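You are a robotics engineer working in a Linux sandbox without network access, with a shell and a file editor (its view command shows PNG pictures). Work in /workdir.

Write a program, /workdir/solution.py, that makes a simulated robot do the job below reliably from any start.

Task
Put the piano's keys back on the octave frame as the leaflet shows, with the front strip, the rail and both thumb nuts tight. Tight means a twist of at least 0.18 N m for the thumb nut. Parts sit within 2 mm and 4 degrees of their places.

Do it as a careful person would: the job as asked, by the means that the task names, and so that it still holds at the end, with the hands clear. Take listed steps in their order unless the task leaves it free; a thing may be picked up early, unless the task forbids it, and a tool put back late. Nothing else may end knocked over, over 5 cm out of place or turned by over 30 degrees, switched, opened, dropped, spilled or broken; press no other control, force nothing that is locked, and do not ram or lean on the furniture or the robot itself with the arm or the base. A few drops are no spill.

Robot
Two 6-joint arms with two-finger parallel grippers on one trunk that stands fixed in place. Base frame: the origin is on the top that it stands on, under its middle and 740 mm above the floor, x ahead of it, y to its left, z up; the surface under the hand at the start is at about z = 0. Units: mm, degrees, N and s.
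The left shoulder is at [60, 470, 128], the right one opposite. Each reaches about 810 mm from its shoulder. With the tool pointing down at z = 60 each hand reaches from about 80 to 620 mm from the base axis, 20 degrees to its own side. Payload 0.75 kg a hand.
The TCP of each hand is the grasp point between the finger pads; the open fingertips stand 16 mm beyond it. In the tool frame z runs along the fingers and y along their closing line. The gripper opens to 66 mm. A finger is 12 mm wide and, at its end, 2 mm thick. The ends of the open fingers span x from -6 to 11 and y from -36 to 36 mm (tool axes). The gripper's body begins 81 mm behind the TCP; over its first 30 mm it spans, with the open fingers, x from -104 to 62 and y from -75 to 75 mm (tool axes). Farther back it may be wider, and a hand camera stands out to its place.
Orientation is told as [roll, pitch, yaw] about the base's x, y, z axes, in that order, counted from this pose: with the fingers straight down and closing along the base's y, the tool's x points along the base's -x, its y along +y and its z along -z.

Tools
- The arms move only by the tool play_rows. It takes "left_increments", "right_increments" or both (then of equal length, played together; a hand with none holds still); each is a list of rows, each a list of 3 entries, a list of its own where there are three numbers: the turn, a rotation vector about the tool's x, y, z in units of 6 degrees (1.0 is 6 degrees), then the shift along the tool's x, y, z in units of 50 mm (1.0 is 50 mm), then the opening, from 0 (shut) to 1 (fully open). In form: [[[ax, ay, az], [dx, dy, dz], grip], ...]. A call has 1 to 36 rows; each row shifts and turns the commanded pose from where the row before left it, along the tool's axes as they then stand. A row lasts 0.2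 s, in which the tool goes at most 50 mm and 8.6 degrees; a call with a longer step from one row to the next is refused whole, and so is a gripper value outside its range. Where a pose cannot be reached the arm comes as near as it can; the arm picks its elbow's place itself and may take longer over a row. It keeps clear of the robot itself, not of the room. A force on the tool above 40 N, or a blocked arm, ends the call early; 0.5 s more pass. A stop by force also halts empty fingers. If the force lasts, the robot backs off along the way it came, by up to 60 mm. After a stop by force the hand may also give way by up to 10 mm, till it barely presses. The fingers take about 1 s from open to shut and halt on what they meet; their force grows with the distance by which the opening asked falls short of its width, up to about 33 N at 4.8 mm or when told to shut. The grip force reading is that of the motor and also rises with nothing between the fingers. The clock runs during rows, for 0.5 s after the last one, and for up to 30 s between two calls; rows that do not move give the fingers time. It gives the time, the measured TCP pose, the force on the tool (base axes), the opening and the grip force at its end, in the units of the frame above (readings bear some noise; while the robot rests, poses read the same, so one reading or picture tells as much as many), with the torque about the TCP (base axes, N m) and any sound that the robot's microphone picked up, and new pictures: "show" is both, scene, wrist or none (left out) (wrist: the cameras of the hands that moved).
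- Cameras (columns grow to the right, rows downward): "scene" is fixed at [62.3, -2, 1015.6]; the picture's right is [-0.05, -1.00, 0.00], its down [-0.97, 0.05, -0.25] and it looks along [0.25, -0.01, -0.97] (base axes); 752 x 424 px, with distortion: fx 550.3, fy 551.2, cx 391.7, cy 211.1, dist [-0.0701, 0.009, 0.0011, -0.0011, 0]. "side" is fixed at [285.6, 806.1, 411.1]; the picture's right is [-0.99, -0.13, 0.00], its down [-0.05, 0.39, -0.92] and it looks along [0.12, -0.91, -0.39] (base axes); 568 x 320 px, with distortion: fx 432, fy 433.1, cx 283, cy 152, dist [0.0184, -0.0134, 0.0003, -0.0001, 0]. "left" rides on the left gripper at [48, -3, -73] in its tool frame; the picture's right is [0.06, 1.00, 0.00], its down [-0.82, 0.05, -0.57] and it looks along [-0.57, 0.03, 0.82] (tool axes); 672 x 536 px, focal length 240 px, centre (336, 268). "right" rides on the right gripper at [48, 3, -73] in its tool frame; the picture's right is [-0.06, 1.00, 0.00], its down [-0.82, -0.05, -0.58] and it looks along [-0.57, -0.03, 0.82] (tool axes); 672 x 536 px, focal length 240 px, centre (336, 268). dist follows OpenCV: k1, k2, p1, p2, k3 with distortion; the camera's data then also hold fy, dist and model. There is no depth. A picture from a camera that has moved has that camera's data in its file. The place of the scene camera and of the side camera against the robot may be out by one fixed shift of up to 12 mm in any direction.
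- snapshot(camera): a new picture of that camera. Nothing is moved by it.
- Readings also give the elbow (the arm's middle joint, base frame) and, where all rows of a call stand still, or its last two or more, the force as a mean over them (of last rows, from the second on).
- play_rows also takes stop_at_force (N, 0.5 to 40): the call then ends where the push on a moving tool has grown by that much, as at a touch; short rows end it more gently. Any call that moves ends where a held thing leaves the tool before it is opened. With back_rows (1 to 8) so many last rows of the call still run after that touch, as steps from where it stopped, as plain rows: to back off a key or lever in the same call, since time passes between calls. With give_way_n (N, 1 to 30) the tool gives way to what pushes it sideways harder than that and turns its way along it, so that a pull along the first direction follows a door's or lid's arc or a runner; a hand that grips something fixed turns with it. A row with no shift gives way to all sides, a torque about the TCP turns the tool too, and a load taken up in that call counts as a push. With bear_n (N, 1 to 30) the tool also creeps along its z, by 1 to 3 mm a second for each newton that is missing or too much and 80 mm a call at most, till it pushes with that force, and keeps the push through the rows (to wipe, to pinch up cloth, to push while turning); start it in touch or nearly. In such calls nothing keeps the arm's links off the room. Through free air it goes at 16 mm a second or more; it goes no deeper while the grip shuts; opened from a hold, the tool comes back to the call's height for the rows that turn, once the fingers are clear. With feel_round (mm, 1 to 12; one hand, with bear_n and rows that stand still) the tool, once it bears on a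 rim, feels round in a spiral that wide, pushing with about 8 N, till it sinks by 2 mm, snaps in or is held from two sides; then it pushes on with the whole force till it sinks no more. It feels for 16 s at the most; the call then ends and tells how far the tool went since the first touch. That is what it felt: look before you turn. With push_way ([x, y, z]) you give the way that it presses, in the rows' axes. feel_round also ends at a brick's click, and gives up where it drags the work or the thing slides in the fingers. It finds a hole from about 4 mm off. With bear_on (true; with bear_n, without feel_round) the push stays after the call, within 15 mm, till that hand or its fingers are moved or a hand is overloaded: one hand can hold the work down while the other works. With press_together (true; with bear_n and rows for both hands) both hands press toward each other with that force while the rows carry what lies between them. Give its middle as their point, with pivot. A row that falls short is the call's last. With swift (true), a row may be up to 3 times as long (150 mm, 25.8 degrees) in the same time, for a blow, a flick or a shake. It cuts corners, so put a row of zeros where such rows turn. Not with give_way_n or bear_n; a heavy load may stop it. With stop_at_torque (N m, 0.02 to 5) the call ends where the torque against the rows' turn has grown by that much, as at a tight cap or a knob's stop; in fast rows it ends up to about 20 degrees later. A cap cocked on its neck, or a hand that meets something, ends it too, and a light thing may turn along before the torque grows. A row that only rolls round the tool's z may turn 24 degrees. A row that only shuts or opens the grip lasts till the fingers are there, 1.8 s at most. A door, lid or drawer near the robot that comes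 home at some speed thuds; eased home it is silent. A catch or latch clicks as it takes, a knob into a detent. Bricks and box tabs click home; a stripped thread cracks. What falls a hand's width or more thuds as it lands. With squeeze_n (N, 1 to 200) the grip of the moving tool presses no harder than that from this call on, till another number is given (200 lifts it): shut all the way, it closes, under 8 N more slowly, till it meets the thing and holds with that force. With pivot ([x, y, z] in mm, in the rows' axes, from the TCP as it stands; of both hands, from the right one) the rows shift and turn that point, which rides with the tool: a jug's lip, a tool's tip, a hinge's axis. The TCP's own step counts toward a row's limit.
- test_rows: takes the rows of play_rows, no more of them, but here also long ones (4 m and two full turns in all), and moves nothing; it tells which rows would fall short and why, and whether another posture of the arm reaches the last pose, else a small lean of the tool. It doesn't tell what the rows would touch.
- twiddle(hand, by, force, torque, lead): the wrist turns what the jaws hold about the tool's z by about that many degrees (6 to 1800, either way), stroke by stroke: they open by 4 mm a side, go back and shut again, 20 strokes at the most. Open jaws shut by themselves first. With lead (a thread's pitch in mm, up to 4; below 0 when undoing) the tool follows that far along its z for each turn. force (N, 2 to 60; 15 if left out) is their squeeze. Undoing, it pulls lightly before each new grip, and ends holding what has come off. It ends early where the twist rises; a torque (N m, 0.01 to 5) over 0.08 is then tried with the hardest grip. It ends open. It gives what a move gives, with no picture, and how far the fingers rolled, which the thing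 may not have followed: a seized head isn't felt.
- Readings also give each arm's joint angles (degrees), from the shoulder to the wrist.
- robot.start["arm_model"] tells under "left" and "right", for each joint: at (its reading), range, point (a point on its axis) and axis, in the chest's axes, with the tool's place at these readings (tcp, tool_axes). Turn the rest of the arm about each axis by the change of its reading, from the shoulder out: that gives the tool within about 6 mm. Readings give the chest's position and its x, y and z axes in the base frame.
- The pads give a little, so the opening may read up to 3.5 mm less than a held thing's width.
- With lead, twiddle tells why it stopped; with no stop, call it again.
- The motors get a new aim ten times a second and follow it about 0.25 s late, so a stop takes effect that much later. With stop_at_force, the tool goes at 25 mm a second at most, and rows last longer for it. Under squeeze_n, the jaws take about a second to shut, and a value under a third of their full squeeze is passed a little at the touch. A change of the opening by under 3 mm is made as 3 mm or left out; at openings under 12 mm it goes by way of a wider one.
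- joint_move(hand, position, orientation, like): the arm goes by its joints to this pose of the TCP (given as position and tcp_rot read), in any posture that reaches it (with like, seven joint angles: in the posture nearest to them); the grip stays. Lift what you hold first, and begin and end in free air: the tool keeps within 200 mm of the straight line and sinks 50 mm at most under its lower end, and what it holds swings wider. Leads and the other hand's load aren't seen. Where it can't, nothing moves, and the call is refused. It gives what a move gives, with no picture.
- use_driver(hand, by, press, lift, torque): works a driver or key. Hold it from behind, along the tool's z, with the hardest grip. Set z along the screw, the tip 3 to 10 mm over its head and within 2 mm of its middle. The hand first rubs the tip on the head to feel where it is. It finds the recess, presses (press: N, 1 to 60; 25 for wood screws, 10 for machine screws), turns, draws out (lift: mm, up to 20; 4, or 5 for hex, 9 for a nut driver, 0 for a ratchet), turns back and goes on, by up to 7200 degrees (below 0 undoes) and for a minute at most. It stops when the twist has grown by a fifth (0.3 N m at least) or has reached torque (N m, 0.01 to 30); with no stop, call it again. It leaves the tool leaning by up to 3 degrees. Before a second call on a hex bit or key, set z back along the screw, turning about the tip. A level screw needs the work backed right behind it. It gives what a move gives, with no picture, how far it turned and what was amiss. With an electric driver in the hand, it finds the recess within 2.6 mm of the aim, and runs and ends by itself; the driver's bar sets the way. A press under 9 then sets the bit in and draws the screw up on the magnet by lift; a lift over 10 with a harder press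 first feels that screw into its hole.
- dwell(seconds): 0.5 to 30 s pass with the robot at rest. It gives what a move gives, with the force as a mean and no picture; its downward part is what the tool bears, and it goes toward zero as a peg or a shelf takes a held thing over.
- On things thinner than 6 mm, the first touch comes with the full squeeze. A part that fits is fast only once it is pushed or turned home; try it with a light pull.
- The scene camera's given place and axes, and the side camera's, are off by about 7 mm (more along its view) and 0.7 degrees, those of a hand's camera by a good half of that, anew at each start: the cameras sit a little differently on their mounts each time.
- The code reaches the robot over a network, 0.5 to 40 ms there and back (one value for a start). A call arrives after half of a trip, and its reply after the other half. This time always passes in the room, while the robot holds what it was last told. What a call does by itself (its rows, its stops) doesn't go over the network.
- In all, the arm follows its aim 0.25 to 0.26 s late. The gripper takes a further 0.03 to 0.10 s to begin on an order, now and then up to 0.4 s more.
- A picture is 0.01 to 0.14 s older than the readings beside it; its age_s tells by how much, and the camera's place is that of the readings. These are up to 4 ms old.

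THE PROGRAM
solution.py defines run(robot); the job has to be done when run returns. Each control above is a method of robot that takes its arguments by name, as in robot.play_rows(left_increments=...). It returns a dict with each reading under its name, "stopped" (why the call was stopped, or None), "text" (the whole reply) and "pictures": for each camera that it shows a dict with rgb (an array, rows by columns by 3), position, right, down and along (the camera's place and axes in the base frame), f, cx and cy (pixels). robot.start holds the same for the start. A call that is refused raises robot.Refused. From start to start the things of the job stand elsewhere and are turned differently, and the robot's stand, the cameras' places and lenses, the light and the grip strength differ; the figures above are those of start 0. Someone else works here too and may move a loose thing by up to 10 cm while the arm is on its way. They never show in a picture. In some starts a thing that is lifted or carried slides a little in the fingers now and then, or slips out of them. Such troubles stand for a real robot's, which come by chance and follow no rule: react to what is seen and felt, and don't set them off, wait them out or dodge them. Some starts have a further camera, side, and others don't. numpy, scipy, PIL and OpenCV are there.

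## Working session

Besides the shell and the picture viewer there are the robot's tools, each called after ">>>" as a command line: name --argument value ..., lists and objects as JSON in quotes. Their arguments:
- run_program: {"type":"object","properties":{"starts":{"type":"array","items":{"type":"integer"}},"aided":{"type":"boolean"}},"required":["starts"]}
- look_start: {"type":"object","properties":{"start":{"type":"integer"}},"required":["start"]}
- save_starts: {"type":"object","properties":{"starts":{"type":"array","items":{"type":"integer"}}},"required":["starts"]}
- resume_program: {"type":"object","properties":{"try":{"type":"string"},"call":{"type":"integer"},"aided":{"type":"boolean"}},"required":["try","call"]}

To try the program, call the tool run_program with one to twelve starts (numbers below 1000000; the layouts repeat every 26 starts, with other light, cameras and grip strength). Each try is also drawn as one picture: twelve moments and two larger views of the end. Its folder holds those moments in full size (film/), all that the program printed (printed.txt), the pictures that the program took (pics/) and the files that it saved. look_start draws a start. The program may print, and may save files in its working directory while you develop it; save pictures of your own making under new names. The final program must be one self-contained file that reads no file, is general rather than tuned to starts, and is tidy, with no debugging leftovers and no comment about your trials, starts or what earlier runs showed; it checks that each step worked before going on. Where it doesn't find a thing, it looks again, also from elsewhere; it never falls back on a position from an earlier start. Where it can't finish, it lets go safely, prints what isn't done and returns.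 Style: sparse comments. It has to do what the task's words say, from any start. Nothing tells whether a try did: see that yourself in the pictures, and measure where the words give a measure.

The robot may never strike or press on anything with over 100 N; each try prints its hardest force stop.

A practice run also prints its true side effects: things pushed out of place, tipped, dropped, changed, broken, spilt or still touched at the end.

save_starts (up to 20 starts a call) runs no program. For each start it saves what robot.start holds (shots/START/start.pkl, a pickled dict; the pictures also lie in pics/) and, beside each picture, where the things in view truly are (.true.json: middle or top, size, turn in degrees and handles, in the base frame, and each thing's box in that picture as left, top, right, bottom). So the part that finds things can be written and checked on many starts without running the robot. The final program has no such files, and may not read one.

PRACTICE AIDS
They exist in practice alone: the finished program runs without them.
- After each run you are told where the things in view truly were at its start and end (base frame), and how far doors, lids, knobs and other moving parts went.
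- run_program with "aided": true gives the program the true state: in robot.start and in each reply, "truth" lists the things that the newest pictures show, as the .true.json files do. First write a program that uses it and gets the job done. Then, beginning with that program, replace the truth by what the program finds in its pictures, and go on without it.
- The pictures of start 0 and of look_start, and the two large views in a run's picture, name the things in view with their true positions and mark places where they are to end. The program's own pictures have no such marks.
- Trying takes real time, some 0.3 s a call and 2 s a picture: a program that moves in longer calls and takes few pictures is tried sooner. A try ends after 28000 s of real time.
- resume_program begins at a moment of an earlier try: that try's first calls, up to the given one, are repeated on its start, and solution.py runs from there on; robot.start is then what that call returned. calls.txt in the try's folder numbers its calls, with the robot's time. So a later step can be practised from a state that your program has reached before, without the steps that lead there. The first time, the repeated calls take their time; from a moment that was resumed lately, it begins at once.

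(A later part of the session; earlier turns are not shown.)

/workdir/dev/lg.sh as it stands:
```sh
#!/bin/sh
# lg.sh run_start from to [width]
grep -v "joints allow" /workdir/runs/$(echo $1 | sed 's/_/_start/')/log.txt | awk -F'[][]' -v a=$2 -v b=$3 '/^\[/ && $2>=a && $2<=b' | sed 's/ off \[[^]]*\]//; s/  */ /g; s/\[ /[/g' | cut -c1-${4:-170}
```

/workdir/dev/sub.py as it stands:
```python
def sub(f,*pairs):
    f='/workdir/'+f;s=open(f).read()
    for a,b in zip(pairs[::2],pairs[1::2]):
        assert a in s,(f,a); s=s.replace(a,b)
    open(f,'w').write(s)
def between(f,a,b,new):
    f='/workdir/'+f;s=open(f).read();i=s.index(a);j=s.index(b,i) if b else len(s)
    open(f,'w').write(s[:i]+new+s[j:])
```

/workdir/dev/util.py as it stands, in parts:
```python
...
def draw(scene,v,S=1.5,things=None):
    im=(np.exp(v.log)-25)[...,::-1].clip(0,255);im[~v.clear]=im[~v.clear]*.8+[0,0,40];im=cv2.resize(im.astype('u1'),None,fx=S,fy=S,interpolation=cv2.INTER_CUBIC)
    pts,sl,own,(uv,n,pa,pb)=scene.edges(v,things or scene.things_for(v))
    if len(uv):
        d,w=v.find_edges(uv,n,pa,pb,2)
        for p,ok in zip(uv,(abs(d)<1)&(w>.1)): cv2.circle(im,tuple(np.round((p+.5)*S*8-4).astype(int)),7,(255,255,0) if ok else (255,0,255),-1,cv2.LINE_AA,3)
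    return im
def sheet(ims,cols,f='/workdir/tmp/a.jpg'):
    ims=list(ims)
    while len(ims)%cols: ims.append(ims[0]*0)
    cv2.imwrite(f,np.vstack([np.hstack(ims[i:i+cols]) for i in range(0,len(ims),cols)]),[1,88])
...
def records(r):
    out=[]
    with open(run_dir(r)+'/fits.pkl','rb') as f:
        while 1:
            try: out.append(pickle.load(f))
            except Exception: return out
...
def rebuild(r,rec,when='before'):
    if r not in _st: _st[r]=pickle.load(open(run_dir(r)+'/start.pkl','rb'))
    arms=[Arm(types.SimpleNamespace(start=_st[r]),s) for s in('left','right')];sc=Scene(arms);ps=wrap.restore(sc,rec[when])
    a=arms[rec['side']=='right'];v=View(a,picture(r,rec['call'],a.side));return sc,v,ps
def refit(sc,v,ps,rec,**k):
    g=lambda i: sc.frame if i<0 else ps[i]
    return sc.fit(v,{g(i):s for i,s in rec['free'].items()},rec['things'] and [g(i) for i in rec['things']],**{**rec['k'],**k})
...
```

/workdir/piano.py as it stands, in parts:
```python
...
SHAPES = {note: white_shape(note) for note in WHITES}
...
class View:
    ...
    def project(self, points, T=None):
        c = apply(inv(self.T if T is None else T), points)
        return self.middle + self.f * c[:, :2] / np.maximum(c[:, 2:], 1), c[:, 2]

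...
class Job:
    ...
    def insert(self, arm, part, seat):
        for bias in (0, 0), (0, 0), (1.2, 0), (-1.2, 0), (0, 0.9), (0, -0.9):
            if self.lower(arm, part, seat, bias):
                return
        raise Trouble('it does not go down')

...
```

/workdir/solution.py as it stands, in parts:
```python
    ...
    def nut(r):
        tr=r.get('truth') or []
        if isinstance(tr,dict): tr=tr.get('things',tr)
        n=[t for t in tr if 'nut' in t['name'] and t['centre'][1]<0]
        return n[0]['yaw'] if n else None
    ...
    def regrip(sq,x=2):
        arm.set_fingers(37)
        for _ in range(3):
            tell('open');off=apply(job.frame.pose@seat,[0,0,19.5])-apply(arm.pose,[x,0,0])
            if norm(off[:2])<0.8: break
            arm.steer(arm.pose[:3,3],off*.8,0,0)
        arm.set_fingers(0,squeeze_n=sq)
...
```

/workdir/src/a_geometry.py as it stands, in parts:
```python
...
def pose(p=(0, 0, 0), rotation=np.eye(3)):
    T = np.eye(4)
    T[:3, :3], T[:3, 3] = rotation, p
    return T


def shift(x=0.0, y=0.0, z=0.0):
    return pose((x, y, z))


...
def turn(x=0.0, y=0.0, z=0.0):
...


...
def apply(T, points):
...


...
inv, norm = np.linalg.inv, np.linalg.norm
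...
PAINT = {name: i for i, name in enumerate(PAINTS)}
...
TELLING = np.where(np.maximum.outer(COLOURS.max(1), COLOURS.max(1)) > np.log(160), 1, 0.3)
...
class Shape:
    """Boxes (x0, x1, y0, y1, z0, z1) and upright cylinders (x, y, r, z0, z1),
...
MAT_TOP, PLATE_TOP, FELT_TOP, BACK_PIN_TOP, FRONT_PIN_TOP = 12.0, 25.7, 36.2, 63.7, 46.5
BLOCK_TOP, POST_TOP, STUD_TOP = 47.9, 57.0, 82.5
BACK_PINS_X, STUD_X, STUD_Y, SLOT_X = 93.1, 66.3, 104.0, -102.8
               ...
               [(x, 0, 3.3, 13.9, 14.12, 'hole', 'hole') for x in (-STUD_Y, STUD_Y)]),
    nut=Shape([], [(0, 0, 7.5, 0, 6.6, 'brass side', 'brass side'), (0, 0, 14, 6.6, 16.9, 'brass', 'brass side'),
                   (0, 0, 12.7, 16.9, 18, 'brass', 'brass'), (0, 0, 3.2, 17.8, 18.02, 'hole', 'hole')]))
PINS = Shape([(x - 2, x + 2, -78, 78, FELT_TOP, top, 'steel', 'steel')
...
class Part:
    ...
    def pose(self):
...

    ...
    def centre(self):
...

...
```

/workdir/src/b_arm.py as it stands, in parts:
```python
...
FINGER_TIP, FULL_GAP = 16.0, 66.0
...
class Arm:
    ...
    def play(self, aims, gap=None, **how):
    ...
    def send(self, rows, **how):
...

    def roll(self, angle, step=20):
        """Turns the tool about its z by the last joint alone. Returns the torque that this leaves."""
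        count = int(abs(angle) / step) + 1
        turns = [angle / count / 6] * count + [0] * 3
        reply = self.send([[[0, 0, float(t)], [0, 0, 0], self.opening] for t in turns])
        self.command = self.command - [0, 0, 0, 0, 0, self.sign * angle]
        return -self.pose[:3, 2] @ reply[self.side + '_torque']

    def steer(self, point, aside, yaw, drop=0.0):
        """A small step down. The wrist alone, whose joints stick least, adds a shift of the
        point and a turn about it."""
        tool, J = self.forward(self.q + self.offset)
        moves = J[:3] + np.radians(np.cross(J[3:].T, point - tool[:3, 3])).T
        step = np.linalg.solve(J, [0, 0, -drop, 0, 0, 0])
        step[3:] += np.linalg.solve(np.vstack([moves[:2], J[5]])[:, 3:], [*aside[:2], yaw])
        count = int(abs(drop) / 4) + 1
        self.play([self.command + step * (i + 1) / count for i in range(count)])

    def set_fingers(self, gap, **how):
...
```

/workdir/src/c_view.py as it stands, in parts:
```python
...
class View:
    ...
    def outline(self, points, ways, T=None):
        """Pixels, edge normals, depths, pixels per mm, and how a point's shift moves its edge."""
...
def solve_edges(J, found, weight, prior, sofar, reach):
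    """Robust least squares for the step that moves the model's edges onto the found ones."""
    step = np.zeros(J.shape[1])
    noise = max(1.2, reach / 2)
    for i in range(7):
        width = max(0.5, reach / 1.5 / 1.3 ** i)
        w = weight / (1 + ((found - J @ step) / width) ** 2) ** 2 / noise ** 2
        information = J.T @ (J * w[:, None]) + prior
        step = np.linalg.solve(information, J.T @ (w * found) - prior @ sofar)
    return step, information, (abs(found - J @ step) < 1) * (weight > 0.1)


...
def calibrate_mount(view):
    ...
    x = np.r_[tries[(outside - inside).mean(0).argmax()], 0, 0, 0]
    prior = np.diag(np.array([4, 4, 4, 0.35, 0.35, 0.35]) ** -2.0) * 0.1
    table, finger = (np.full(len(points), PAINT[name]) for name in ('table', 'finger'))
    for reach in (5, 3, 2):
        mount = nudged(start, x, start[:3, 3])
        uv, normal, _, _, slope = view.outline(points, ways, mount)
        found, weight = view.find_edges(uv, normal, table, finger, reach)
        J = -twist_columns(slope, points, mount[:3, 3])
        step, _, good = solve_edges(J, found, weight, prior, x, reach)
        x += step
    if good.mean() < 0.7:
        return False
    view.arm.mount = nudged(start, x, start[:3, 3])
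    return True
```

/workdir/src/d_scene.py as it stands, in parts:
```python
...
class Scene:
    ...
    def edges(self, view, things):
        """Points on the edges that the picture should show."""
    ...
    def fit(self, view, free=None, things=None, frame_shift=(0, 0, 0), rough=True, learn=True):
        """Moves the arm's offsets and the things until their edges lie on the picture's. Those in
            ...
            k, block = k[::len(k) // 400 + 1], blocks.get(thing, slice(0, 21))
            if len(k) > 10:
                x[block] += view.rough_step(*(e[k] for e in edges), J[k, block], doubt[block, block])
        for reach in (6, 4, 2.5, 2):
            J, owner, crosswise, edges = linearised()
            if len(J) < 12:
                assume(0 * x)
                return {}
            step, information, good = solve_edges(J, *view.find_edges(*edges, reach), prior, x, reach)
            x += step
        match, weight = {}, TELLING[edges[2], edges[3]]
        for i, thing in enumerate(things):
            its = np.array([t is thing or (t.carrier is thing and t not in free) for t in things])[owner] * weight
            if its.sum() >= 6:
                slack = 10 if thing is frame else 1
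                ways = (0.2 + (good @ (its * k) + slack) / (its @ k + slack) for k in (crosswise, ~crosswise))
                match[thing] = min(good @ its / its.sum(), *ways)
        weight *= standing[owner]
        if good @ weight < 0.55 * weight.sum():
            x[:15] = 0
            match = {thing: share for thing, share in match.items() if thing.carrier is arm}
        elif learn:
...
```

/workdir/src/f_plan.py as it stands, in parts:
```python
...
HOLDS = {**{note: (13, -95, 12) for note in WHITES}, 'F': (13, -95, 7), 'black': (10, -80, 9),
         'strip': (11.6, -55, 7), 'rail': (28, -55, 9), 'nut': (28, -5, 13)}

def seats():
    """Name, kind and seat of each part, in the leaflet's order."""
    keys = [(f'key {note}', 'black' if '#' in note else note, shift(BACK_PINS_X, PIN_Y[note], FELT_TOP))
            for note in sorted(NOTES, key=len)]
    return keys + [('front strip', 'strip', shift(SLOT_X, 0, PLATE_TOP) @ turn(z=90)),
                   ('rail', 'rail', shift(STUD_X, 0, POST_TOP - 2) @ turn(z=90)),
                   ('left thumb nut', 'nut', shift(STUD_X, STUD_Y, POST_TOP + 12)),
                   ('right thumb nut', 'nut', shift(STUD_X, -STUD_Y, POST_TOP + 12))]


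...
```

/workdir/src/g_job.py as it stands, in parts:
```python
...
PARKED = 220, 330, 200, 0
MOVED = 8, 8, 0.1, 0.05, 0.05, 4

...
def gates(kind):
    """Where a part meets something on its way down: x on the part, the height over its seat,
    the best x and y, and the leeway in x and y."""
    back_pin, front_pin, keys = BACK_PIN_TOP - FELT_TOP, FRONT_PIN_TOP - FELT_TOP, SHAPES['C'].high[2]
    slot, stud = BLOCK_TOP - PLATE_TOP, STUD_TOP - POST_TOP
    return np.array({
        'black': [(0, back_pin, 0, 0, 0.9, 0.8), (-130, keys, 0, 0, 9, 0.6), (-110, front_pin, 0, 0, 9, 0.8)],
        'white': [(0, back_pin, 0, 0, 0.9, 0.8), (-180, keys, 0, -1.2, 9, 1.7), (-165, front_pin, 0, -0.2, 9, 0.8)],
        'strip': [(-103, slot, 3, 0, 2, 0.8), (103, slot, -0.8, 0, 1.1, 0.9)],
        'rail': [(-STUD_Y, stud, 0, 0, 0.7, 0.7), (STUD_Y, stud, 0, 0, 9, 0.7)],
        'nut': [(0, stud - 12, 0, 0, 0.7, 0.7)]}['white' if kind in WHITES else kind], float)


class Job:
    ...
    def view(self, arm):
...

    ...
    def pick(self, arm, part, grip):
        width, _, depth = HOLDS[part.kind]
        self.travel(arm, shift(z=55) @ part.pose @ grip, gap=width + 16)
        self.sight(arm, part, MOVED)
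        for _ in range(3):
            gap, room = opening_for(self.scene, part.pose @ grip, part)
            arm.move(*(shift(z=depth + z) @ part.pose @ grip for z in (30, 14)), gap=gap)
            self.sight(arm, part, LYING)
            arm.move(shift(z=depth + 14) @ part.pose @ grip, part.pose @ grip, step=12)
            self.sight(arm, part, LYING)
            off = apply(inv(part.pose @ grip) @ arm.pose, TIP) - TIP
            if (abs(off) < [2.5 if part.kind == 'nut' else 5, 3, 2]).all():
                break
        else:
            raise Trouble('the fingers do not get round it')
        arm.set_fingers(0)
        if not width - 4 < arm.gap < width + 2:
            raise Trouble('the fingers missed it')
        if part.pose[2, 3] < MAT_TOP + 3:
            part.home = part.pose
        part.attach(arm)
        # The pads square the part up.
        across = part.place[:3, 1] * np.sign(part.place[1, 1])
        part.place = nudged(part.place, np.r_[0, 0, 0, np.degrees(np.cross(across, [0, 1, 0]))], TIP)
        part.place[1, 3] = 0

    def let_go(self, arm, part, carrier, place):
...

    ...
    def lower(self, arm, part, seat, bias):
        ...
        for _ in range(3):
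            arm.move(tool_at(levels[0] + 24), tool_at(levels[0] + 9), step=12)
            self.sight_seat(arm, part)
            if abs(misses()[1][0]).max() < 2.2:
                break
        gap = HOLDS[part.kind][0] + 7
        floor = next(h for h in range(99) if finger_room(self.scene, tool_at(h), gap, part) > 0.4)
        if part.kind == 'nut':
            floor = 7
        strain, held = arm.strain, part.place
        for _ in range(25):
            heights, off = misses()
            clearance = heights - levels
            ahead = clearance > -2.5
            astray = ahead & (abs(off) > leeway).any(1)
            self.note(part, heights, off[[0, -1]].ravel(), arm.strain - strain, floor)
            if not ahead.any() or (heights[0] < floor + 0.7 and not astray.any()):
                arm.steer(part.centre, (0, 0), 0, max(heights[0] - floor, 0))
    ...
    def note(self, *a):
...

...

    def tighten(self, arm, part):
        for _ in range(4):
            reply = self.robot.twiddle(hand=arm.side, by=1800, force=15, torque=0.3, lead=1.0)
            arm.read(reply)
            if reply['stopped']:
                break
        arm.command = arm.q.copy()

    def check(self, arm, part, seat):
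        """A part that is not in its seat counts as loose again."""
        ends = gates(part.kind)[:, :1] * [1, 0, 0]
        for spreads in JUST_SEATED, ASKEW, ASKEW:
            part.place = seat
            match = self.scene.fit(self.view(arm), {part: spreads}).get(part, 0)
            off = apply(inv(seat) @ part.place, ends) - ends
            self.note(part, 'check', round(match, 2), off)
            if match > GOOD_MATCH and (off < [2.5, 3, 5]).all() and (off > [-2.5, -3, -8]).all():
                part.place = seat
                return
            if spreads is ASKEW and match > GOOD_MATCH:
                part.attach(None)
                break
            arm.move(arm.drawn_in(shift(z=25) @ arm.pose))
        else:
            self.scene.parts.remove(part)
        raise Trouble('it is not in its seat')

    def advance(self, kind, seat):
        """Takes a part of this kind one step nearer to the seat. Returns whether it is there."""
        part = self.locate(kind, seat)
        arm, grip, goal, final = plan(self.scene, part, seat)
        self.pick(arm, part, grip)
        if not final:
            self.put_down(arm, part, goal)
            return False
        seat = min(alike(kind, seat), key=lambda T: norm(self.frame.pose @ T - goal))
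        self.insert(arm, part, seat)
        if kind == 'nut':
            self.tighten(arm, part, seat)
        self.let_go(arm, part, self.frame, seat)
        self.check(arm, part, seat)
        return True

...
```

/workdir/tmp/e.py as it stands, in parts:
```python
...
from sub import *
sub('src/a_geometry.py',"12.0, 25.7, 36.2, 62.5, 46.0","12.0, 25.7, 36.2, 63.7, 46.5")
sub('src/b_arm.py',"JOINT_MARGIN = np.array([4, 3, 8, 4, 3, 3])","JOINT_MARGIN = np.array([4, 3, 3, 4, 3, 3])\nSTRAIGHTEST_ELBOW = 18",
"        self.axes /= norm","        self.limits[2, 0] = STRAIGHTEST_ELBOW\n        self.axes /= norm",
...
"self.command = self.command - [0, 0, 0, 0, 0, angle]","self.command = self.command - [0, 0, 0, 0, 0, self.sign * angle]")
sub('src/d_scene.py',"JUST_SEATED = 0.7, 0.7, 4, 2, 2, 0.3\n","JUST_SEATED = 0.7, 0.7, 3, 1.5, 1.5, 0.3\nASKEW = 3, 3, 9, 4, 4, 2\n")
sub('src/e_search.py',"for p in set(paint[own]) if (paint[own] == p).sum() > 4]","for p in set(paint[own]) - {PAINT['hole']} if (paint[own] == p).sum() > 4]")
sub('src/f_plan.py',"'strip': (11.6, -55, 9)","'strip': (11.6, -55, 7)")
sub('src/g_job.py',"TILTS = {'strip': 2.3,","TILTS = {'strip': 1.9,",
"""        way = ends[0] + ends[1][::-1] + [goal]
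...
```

View /workdir/tmp/a.jpg

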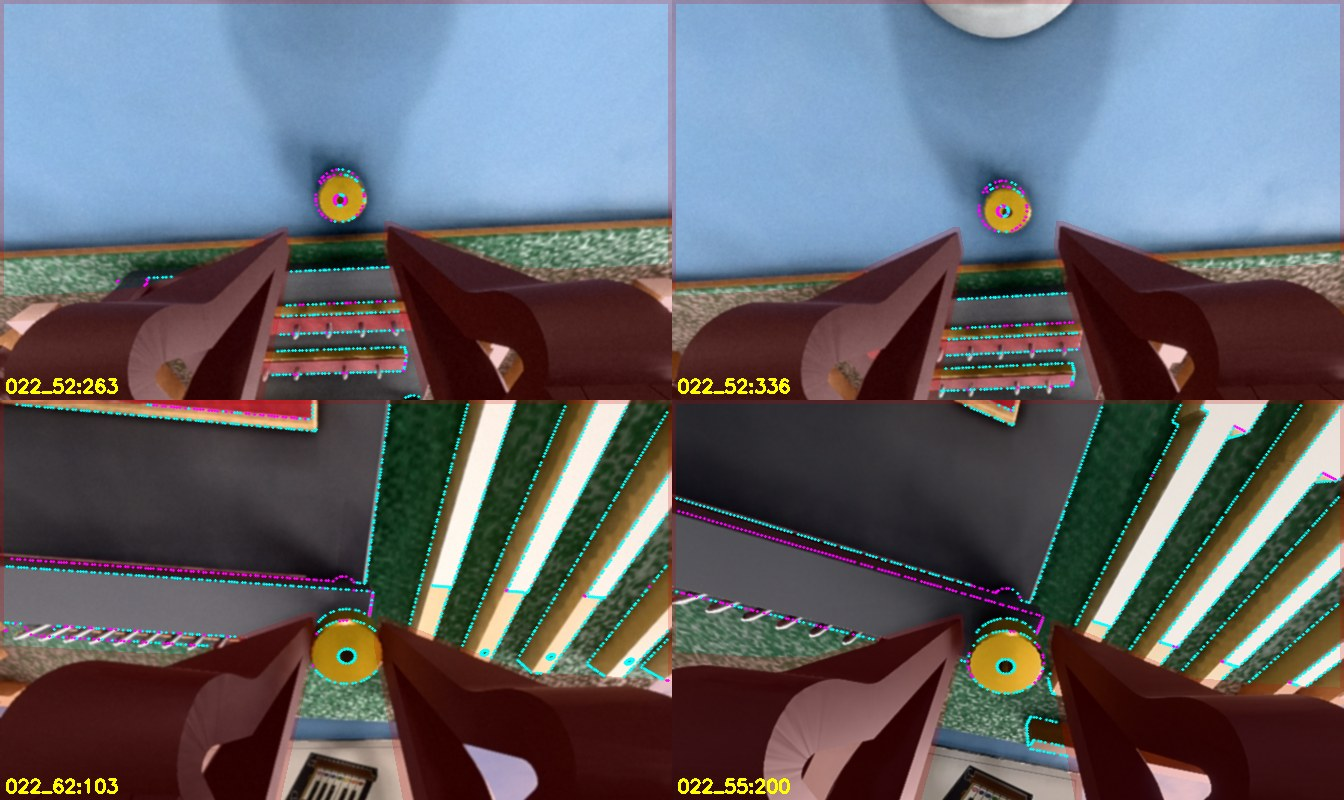

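```bash
cd /workdir; cat dev/zoom.py; cat > dev/t16.py <<'E'
from util import *
r=sys.argv[1];R=records(r);ims=[]
piano.GOOD_MATCH=0.0
for c in map(int,sys.argv[2:]):
    rec=[x for x in R if x['call']==c][0];sc,v,ps=rebuild(r,rec);m=refit(sc,v,ps,rec)
    p=ps[list(rec['free'])[0]];print(c,{k.kind:round(x,2) for k,x in m.items()},p.pose[:3,3],v.arm.offset)
    u=v.project(p.centre[None])[0][0].astype(int);S=5
    im=draw(sc,v,S);ims.append(im[(u[1]-55)*S:(u[1]+55)*S,(u[0]-60)*S:(u[0]+60)*S])
sheet(ims,2)
E
python dev/t16.py 022_52 263 336 297 301
```

```text
from util import *
# zoom.py run scale x0 y0 x1 y1 cols calls...
r,S=sys.argv[1],float(sys.argv[2]);x0,y0,x1,y1=[int(int(v)*S) for v in sys.argv[3:7]];cols=int(sys.argv[7]);R={x['call']:x for x in records(r)};ims=[]
for c in sys.argv[8:]:
    raw=c.endswith('r');c=int(c.rstrip('r'))
    if c in R and not raw: sc,v,ps=rebuild(r,R[c],'after');im=draw(sc,v,S)
    else: im=cv2.resize(cv2.imread(picfile(r,c)),None,fx=S,fy=S,interpolation=cv2.INTER_CUBIC)
    im=im[y0:y1,x0:x1].copy();cv2.putText(im,str(c),(5,20),0,.7,(0,255,255),2);ims.append(im)
sheet(ims,cols)
263 {'frame': np.float64(0.69), 'nut': np.float64(0.5), 'rail': np.float64(0.71)} [145.63   0.70  -0.00] [-0.94  0.64 -0.39  0.03  0.89 -3.27]
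336 {'frame': np.float64(0.7), 'nut': np.float64(0.51), 'rail': np.float64(0.61)} [129.92  -0.79  -0.00] [-0.97  0.63 -0.23 -0.12  0.72 -3.25]
297 {'frame': np.float64(0.59), 'rail': np.float64(0.91), 'nut': np.float64(0.62)} [145.55   0.05  -0.02] [-0.89  0.61 -0.35 -0.18  0.92 -3.26]
301 {'frame': np.float64(0.6), 'rail': np.float64(1.0), 'nut': np.float64(0.75)} [145.01  -0.17  -0.03] [-0.82  0.50 -0.31 -0.13  1.00 -3.18]
```

View /workdir/tmp/a.jpg

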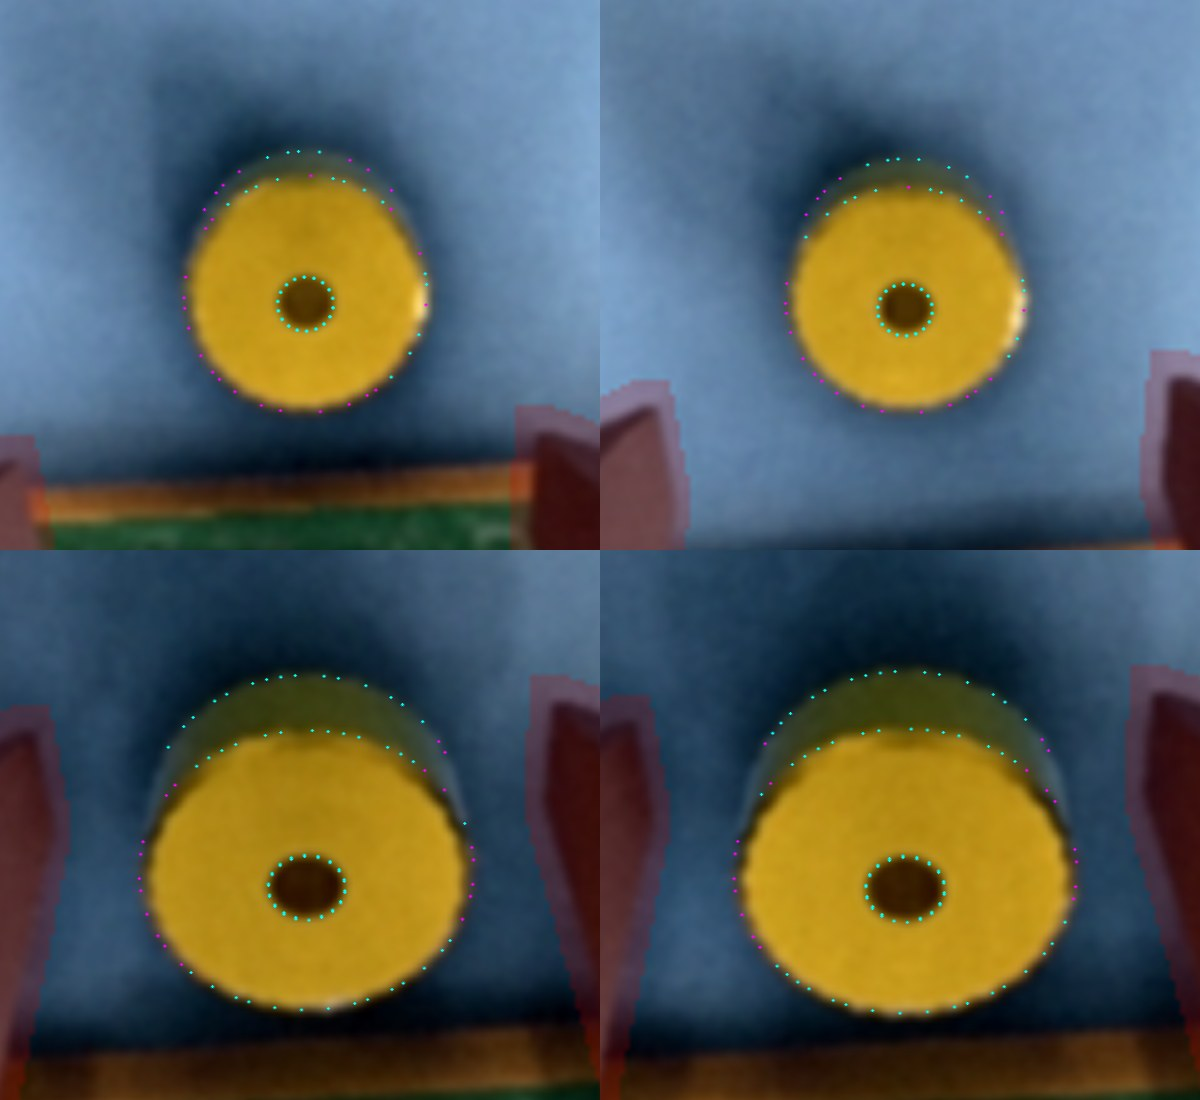

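```bash
cd /workdir; cat > dev/t17.py <<'E'
from util import *
import collections
cases=[]
for r in ['022_52','022_55','022_62','021_26','021_27','021_29','021_39','020_0','020_3','020_10']:
    try: R=records(r)
    except Exception: continue
    seen=collections.Counter()
    for rec in R:
        fr=[i for i in rec['free'] if i>=0 and rec['before']['parts'][i][0]=='nut']
        if not fr: continue
        k,T,c=rec['before']['parts'][fr[0]];cat=('table' if T[2,3]<5 else 'mat') if c is None else 'stud' if c=='frame' else 'held'
        seen[cat]+=1
        if seen[cat]%(1 if cat=='table' else 4)==0 or seen[cat]==1: cases.append((r,rec,fr[0],cat))
print(collections.Counter(c[3] for c in cases))
piano.GOOD_MATCH=0.3
B=('brass side','brass side');H=(0,0,3.2,17.8,18.02,'hole','hole')
models={'old':SHAPES['nut'],
 'r13.5':Shape([],[(0,0,7.5,0,6.6,*B),(0,0,14,6.6,16,*B),(0,0,13.4,16,18,'brass','brass side'),H]),
 'one':Shape([],[(0,0,7.5,0,6.6,*B),(0,0,13.7,6.6,17.4,'brass','brass side'),(0,0,3.2,17.3,18,'hole','hole')]),
 'one2':Shape([],[(0,0,7.5,0,6.6,*B),(0,0,13.7,6.6,17,'brass','brass side'),(0,0,12.4,17,18,'brass','brass'),H]),
 }
out=collections.defaultdict(list)
for r,rec,i,cat in cases:
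    for n,s in models.items():
        SHAPES['nut']=s;sc,v,ps=rebuild(r,rec);m=refit(sc,v,ps,rec);out[n,cat].append(m.get(ps[i],0))
for k in sorted(out,key=lambda k:k[::-1]): print(k,np.percentile(out[k],[0,10,50,90]))
E
time python dev/t17.py
```

```text
Counter({'held': 33, 'stud': 29, 'table': 27, 'mat': 19})
('old', 'held') [0.88 0.90 0.93 0.96]
('one', 'held') [0.78 0.80 0.84 0.89]
('one2', 'held') [0.87 0.89 0.92 0.97]
('r13.5', 'held') [0.79 0.81 0.89 0.94]
('old', 'mat') [0.76 0.81 0.92 0.96]
('one', 'mat') [0.63 0.77 0.88 0.92]
('one2', 'mat') [0.67 0.79 0.90 0.96]
('r13.5', 'mat') [0.68 0.71 0.83 0.89]
('old', 'stud') [0.79 0.81 0.87 0.92]
('one', 'stud') [0.69 0.73 0.78 0.86]
('one2', 'stud') [0.81 0.82 0.86 0.92]
('r13.5', 'stud') [0.66 0.71 0.78 0.83]
('old', 'table') [0.00 0.00 0.61 0.81]
('one', 'table') [0.00 0.00 0.75 0.83]
('one2', 'table') [0.00 0.00 0.79 0.86]
('r13.5', 'table') [0.00 0.00 0.74 0.83]
real	3m21.435s
user	6m24.939s
sys	0m3.389s
```

```bash
cd /workdir; cp -r src tmp/src_1530; python - <<'E'
import sys;sys.path.insert(0,'dev')
from sub import *
import inspect;print(inspect.getsource(sub),inspect.getsource(between))
E
```

```text
def sub(f,*pairs):
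    f='/workdir/'+f;s=open(f).read()
    for a,b in zip(pairs[::2],pairs[1::2]):
        assert a in s,(f,a); s=s.replace(a,b)
    open(f,'w').write(s)
 def between(f,a,b,new):
    f='/workdir/'+f;s=open(f).read();i=s.index(a);j=s.index(b,i) if b else len(s)
    open(f,'w').write(s[:i]+new+s[j:])
```

```bash
cd /workdir; cat dev/t14.py; cat dev/fake.py; dev/lg.sh 022_65 0 60 150
```

```text
from util import *
r=sys.argv[1];ims=[]
for c in sys.argv[3:]:
    x=[x for x in records(r) if x['call']==int(c)][0];sc,v,ps=rebuild(r,x,'after');k=sys.argv[2];sh=SHAPES[k];rest=resting(sh)
    sc.parts=[p for p in sc.parts if p.kind!=k or p.carrier]
    for T in proposals(v.without(sc.things_for(v)),[(sh,rest)],MAT_TOP,np.arange(0,{'nut':1,'rail':180,'strip':180}.get(k,360),4),9):
        p=Part(k,T@rest);m=[];f0=sc.fit
        sc.fit=lambda *a,**kw:(m.append(f0(*a,**kw)),m[-1])[1]
        ok=confirmed(sc,v,p);del sc.fit;print(c,T[:2,3],heading(T),'->',p.centre,bool(ok),[round(a.get(p,0),2) for a in m]);sc.parts.append(p)
    ims.append(draw(sc,v,1.3))
sheet(ims,2)
"""offline stand-in robot for smoke tests: python dev/fake.py START [maxcalls] [fault=call ...]"""
from util import *
import shutil,importlib.util
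class Refused(Exception): pass
class Done(BaseException): pass
RGB=np.array(list(PAINTS.values()))[:,:3]
class Fake:
    Refused=Refused
    def __init__(s,sid,faults={},limit=9999):
        sid%=26;s.start=pickle.load(open(f'/workdir/shots/{sid}/start.pkl','rb'));s.faults=faults;s.n=0;s.limit=limit
        s.arms={k:Arm(s,k) for k in('left','right')};sc=s.sc=Scene(list(s.arms.values()))
        th=truth_parts(json.load(open(f'/workdir/shots/{sid}/pics/000_scene.true.json'))['things']);F=sc.frame.place=th[0].pose;sc.parts=th[1:]
        for y in(300,235):
            if sc.missing('nut') and not any(p.kind=='nut' and abs((inv(F)@p.pose)[1,3]-y)<25 for p in sc.parts): sc.parts.append(Part('nut',F@shift(-107,y,12)))
        for p in sc.parts:
            if p.kind=='rail': p.place[2,3]=10
        sc.mat=F@shift(38),np.array([165,388]);s.cmd={k:a.pose for k,a in s.arms.items()}
    def reply(s,**k):
        o=dict(stopped=None,text='',t=s.n,pictures={});s.n+=1
        if s.n>s.limit: raise Done
        for n,a in s.arms.items():
            T=a.pose;o[n+'_position']=list(T[:3,3]);o[n+'_tcp_rot']=list(Rotation.from_matrix((T@DOWN)[:3,:3]).as_euler('xyz',degrees=True))
            o[n+'_joint angles']=list(np.insert(a.q,2,0));o[n+'_finger_gap']=a.gap;o[n+'_force']=o[n+'_torque']=[0,0,0];o[n+'_gripper_force']=0
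        return {**o,**k}
    def held(s,a): return next((p for p in s.sc.parts if p.carrier is a),None)
    def drop(s,p,roll=0):
        p.attach(None);F=s.sc.frame
        for _,k,seat in seats():
            for T in alike(k,seat):
                d=inv(F.pose@T)@p.pose
                if k==p.kind and norm(d[:2,3])<2.5 and d[2,3]<20 and (k=='nut' or norm(angles(d))<3):
                    p.carrier=F;p.place=shift(z=max(d[2,3],0)*(k=='nut'))@T;return
        c=p.centre;p.place=shift(c[0],c[1],12*s.sc.on_mat(c[None])[0])@turn(z=heading(p.pose))@resting(p.shape,roll)
    def fingers(s,a,g):
        p=s.held(a);w=lambda p:HOLDS[p.kind][0]-1
        if p and g>w(p): s.drop(p);p=None
        if not p and g<a.gap:
            pts=apply(a.pose,[(4,y,14) for y in np.linspace(-a.gap/2,a.gap/2,15)])
            p=next((p for p in s.sc.parts if g<w(p) and p.shape.distance(apply(inv(p.pose),pts))==0),None)
            if p: p.attach(a);p.place[1,3]=0
        a.gap=max(g,w(p)) if p else g
    def play_rows(s,left_increments=None,right_increments=None,**k):
        n='left' if left_increments else 'right';a=s.arms[n];rows=left_increments or right_increments
        assert 1<=len(rows)<=36;json.dumps(rows);json.dumps(k)
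        for r,d,g in rows:
            assert norm(d)<=1.001 and 0<=g<=1 and (norm(r)*6<=8.6 or norm(r[:2])<1e-6 and abs(r[2])<=4),(r,d,g)
            s.cmd[n]=s.cmd[n]@pose(np.array(d)*50,rotvec(np.array(r)*6));a.q=a.inverse(s.cmd[n],a.q)
        s.fingers(a,g*66)
        for f,c in list(s.faults.items()):
            if s.n>=c:
                p=s.held(a);loose=[p for p in s.sc.parts if p.carrier is None]
                if f[:4] in('drop','side'):
                    if not p: continue
                    s.drop(p,90*(f[:4]=='side'));a.gap=0
                elif f=='slide':
                    if not p: continue
                    p.place=turn(y=6)@shift(3,0,3)@p.place
                elif f=='frame': s.sc.frame.place=shift(-20,-12)@s.sc.frame.place@turn(z=4)
                elif f=='move':
                    p=min(loose,key=lambda p:norm(p.centre-a.pose[:3,3]));p.place=shift(-70,15)@p.place
                elif f=='stop': del s.faults[f];return s.reply(stopped='force')
                print('fault',f,s.n);del s.faults[f]
        return s.reply()
    def twiddle(s,hand,by,lead=0,**k):
        a=s.arms[hand];s.fingers(a,0);p=s.held(a);h=(inv(s.sc.frame.pose)@p.pose)[2,3]-69;d=min(h,by/360)
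        s.cmd[hand]=s.cmd[hand]@shift(z=d);a.q=a.inverse(s.cmd[hand],a.q);s.fingers(a,35)
        return s.reply(stopped='the twist rose' if d==h else None)
    def dwell(s,**k): return s.reply()
    def snapshot(s,camera):
        a=s.arms[camera];T=a.pose@a.mount;pic=dict(s.start['pictures'][camera]);pic.update(position=T[:3,3],right=T[:3,0],down=T[:3,1],along=T[:3,2])
        v=View(a,pic);uv=np.mgrid[:536,:672][::-1].reshape(2,-1).T*1.0;eye=T[:3,3];rays=v.rays(uv)
        depth,paint,_=s.sc.cast(v,uv,[])
        for t in s.sc.things_for(v):
            b,z=v.project(apply(t.pose,t.shape.points[::7]));b=b[z>5]
            if not len(b): continue
            k=np.flatnonzero(((uv>b.min(0)-12)&(uv<b.max(0)+12)).all(1));d,p=t.shape.cast(t.pose,eye,rays[k]);m=d<depth[k];depth[k[m]],paint[k[m]]=d[m],p[m]
        im=RGB[paint].reshape(536,672,3).astype('u1')
        for g in(-1,1):
            F=np.array([(-36,12,-70),(-36,8.5,-50),(-6,1.6,-1),(0.1,-0.1,15.2),(10.1,0.2,16.2),(15,14.5,-12),(18,23.4,-29.5),(25,23.4,-40),(25,300,-40),(-36,300,-70)])
            cv2.fillPoly(im,[np.round(v.project((F+[0,a.gap/2,0])*[1,g,1],a.mount)[0]*8).astype(np.int32)],(55,55,58),cv2.LINE_AA,3)
        pic['rgb']=im;return s.reply(pictures={camera:pic})
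if __name__=='__main__':
    sid=int(sys.argv[1]);d=f'/workdir/tmp/fake_start{sid}';shutil.rmtree(d,True);os.makedirs(d);os.chdir(d)
    r=Fake(sid,{a.split('=')[0]:int(a.split('=')[1]) for a in sys.argv[3:]},int(sys.argv[2]))
    sp=importlib.util.spec_from_file_location('sol','/workdir/solution.py');m=importlib.util.module_from_spec(sp);sp.loader.exec_module(m)
    try: m.run(r)
    except Done: print(wrap.Log.brief,'(cut)')
    print('seated',sum(p.carrier is r.sc.frame for p in r.sc.parts),'calls',r.n)
[3] survey left (280, 130, 300, 0) t=7
[5] fit l fr 0.95 [280.0 112.9 298.0] F [275.9 18.4] -4.8 0.1s
[5] survey left (215, 270, 250, 0) t=11
[7] fit l fr 0.94 [214.0 270.4 251.7] F [274.9 20.0] -6.0 0.2s
[10] survey right (280, 130, 300, 0) t=30
[12] fit r fr 0.98 [287.2 -136.1 298.3] F [271.3 20.5] -6.6 0.4s
[12] survey right (215, 270, 250, 0) t=33
[14] fit r fr 0.99 [215.0 -268.8 254.8] F [271.6 22.1] -6.6 0.3s
[14] install rail t=39
[14] survey left (300, 60, 230, 0) t=39
[17] fit l fr 0.98 [297.0 61.1 225.5] F [272.1 20.7] -6.8 1.3s
[17] survey right (300, 60, 230, 0) t=47
[20] fit r fr 0.97 [296.1 -58.6 230.0] F [271.8 20.2] -6.8 0.5s
[20] survey left (350, 260, 290, -12) t=56
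[23] fit l fr 0.92 [352.3 259.3 291.0] F [271.3 20.1] -6.8 0.2s
[23] survey right (350, 260, 290, -12) t=64
[26] fit r fr 0.93 [350.1 -259.0 286.4] F [271.0 20.3] -6.8 0.2s
[26] survey left (220, 400, 230, 0) t=71
[29] fit l fr 0.74 [216.8 400.9 227.9] F [270.6 20.4] -6.7 0.3s
[29] survey right (220, 400, 230, 0) t=77
[32] fit r fr 0.83 [217.7 -400.6 228.5] F [270.5 20.4] -6.8 0.2s
[32] survey left (280, 130, 300, 0) t=82
[35] fit l fr 0.93 [281.5 131.7 296.8] F [270.5 20.1] -6.7 0.6s
[35] survey right (280, 130, 300, 0) t=88
[38] fit r fr 0.96 [278.5 -129.4 298.1] F [270.4 20.0] -6.7 0.5s
[38] survey left (215, 270, 250, 0) t=95
[41] fit l fr 0.95 [210.0 273.7 250.2] F [270.5 20.1] -6.8 0.4s
[41] survey right (215, 270, 250, 0) t=101
[44] fit r fr 0.98 [216.0 -269.2 246.3] F [270.4 20.2] -6.8 0.3s
[44] TROUBLE in install it is nowhere to be seen
[44] Traceback (most recent call last):
```

```bash
cd /workdir; python - <<'E'
import sys;sys.path.insert(0,'dev')
from sub import *
sub('src/a_geometry.py',
"""    nut=Shape([], [(0, 0, 7.5, 0, 6.6, 'brass side', 'brass side'), (0, 0, 14, 6.6, 16.9, 'brass', 'brass side'),
                   (0, 0, 12.7, 16.9, 18, 'brass', 'brass'),""",
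"""    nut=Shape([], [(0, 0, 7.5, 0, 6.6, 'brass side', 'brass side'), (0, 0, 13.8, 6.6, 17, 'brass', 'brass side'),
                   (0, 0, 12.5, 17, 18, 'brass', 'brass'),""",
"BLOCK_TOP, POST_TOP, STUD_TOP = 47.9, 57.0, 82.5","BLOCK_TOP, POST_TOP, RAIL_TOP, STUD_TOP = 47.9, 57.0, 70.5, 82.5")
sub('src/c_view.py',
'''    """Robust least squares for the step that moves the model's edges onto the found ones."""''',
'''    """Robust least squares for the step that moves the model's edges onto the found ones.
    Also returns its information and each edge's miss."""''',
"return step, information, (abs(found - J @ step) < 1) * (weight > 0.1)","return step, information, np.where(weight > 0.1, abs(found - J @ step), np.inf)",
"step, _, good = solve_edges","step, _, miss = solve_edges","if good.mean() < 0.7:","if (miss < 1).mean() < 0.7:")
sub('src/d_scene.py',"step, information, good = solve_edges","step, information, miss = solve_edges",
"        match, weight = {}, TELLING[edges[2], edges[3]]\n",
"""        match, weight = {}, TELLING[edges[2], edges[3]]
        # The nut's chamfer mirrors its surroundings, which blurs its outline.
        good = miss < np.where((edges[2] == PAINT['brass']) | (edges[3] == PAINT['brass']), 1.6, 1)
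""",
"ASKEW = ","ON_STUD = 0.5, 0.5, 2, 0.3, 0.3, 0.1\nNUDGED = 3, 3, 0.01, 0.01, 0.01, 1\nASKEW = ")
sub('src/f_plan.py',"'nut': (28, -5, 13)","'nut': (28, -1, 13)",
"shift(STUD_X, 0, POST_TOP - 2)","shift(STUD_X, 0, RAIL_TOP - SHAPES['rail'].high[2])",
"STUD_Y, POST_TOP + 12))","STUD_Y, RAIL_TOP) @ turn(z=180))")
between('src/b_arm.py',"    def roll(","    def steer(",'''    def roll(self, angle, step=22, **how):
        """Turns the tool about its z by the last joint alone. Returns why it stopped early, if it did."""
        count = int(abs(angle) / step) + 1
        aim = self.command - [0, 0, 0, 0, 0, self.sign * angle]
        try:
            self.send([[[0, 0, float(angle / count / 6)], [0, 0, 0], self.opening]] * count, **how)
        except Trouble as trouble:
            self.play([np.r_[aim[:5], self.q[5]]])
            return str(trouble)
        self.command = aim
        return ''

''')
sub('src/g_job.py',"slot, stud = BLOCK_TOP - PLATE_TOP, STUD_TOP - POST_TOP","slot, stud = BLOCK_TOP - PLATE_TOP, STUD_TOP - RAIL_TOP",
"'rail': [(-STUD_Y, stud, 0, 0, 0.7, 0.7), (STUD_Y, stud, 0, 0, 9, 0.7)]","'rail': [(-STUD_Y, stud + 12, 0, 0, 0.7, 0.7), (STUD_Y, stud + 12, 0, 0, 9, 0.7)]",
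"[(0, stud - 12, 0, 0, 0.7, 0.7)]","[(0, stud, 0, 0, 0.7, 0.7)]",
"            floor = 7\n","            floor = THREAD\n",
"MOVED = 8,","THREAD = 5.8     # how high over its seat a nut's thread takes\nMOVED = 8,",
"        arm.set_fingers(0)\n","        arm.set_fingers(0, squeeze_n=200)\n",
"(abs(off) < [2.5 if part.kind == 'nut' else 5, 3, 2])","(abs(off) < [3 if part.kind == 'nut' else 5, 3, 2])",
"""        if kind == 'nut':
            self.tighten(arm, part, seat)
        self.let_go(arm, part, self.frame, seat)
""","""        if kind == 'nut' and not self.tighten(arm, part, seat):
            print('A thumb nut may not be tight.')
        self.let_go(arm, part, self.frame, seat)
""")
between('src/g_job.py',"    def tighten(","    def check(",'''    def regrip(self, arm, nut, seat, squeeze):
        """Opens, winds the wrist back and shuts on the middle of the nut. Returns the nut's height over its seat."""
        arm.set_fingers(44)
        arm.roll(arm.sign * arm.command[5] - STROKE / 2)
        for _ in range(4):
            self.scene.fit(self.view(arm), {nut: ON_STUD, self.frame: NUDGED})
            off = nut.pose[:3, 3] - apply(arm.pose, [1.5, 0, 0])
            drop = arm.pose[2, 3] - (RAIL_TOP + FINGER_TIP + 4.5)
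            self.note(nut, off[:2], drop, nut.place[2, 3] - seat[2, 3])
            if norm(off[:2]) < 1.8 and abs(drop) < 2.5:
                break
            arm.steer(arm.pose[:3, 3], 0.8 * off, 0, drop * (abs(drop) > 1))
        arm.set_fingers(0, squeeze_n=squeeze)
        return nut.place[2, 3] - seat[2, 3]

    def tighten(self, arm, nut, seat):
        """Spins the nut down with a light grip, and twists it tight with the hardest."""
        nut.carrier, nut.place = self.frame, shift(z=THREAD) @ seat
        twists = [0.24, 0.22, 0.2, 0.19]
        for stroke in range(14):
            if self.regrip(arm, nut, seat, 14) > THREAD - 1.5 and stroke > 3:
                break
            if arm.roll(STROKE, stop_at_torque=0.08) and self.regrip(arm, nut, seat, 200) < 2.5:
                if 'torque' in arm.roll(48, step=3, stop_at_torque=twists.pop(0)):
                    return True
                if not twists:
                    break
        return False

''')
sub('src/g_job.py',"MOVED = 8,","STROKE = 320\nMOVED = 8,")
E
./build.sh; python dev/t14.py 022_65 rail 5 17 20 23
```

```text
5 [442.45  31.85] 84.0 -> [442.22  31.54  20.06] False [np.float64(0.38)]
5 [444.95  96.85] 88.0 -> [444.95  96.85  20.06] False []
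5 [537.45  41.85] 92.0 -> [536.79  40.40  20.06] False [np.float64(0.14)]
5 [314.95 394.35] 0.0 -> [314.61 394.38  20.06] False [np.float64(0.13)]
5 [534.95 106.85] 92.0 -> [534.95 106.85  20.06] False []
17 [439.46  37.20] 84.0 -> [439.57  37.05  20.06] False [np.float64(0.51)]
17 [529.46  32.20] 92.0 -> [529.55  32.08  20.06] False [np.float64(0.24)]
17 [431.96 -27.80] 84.0 -> [431.96 -27.80  20.06] False []
17 [446.96 102.20] 84.0 -> [446.96 102.20  20.06] False []
17 [529.46  99.70] 92.0 -> [529.46  99.70  20.06] False []
20 [433.33 -17.88] 84.0 -> [433.27 -17.94  20.06] False [np.float64(0.56)]
20 [425.83 -82.88] 84.0 -> [425.83 -82.88  20.06] False []
20 [528.33 -25.38] 88.0 -> [528.22 -25.50  20.06] False [np.float64(0.11)]
20 [440.83  47.12] 84.0 -> [440.83  47.12  20.06] False []
23 [438.86  20.49] 84.0 -> [438.84  20.52  20.06] False [np.float64(0.37)]
23 [431.36 -44.51] 84.0 -> [431.36 -44.51  20.06] False []
23 [446.36  85.49] 84.0 -> [446.36  85.49  20.06] False []
23 [546.36   7.99] 108.0 -> [546.36   8.01  20.06] False [np.float64(0.0)]
23 [536.36   2.99] 92.0 -> [536.36   2.99  20.06] False []
```

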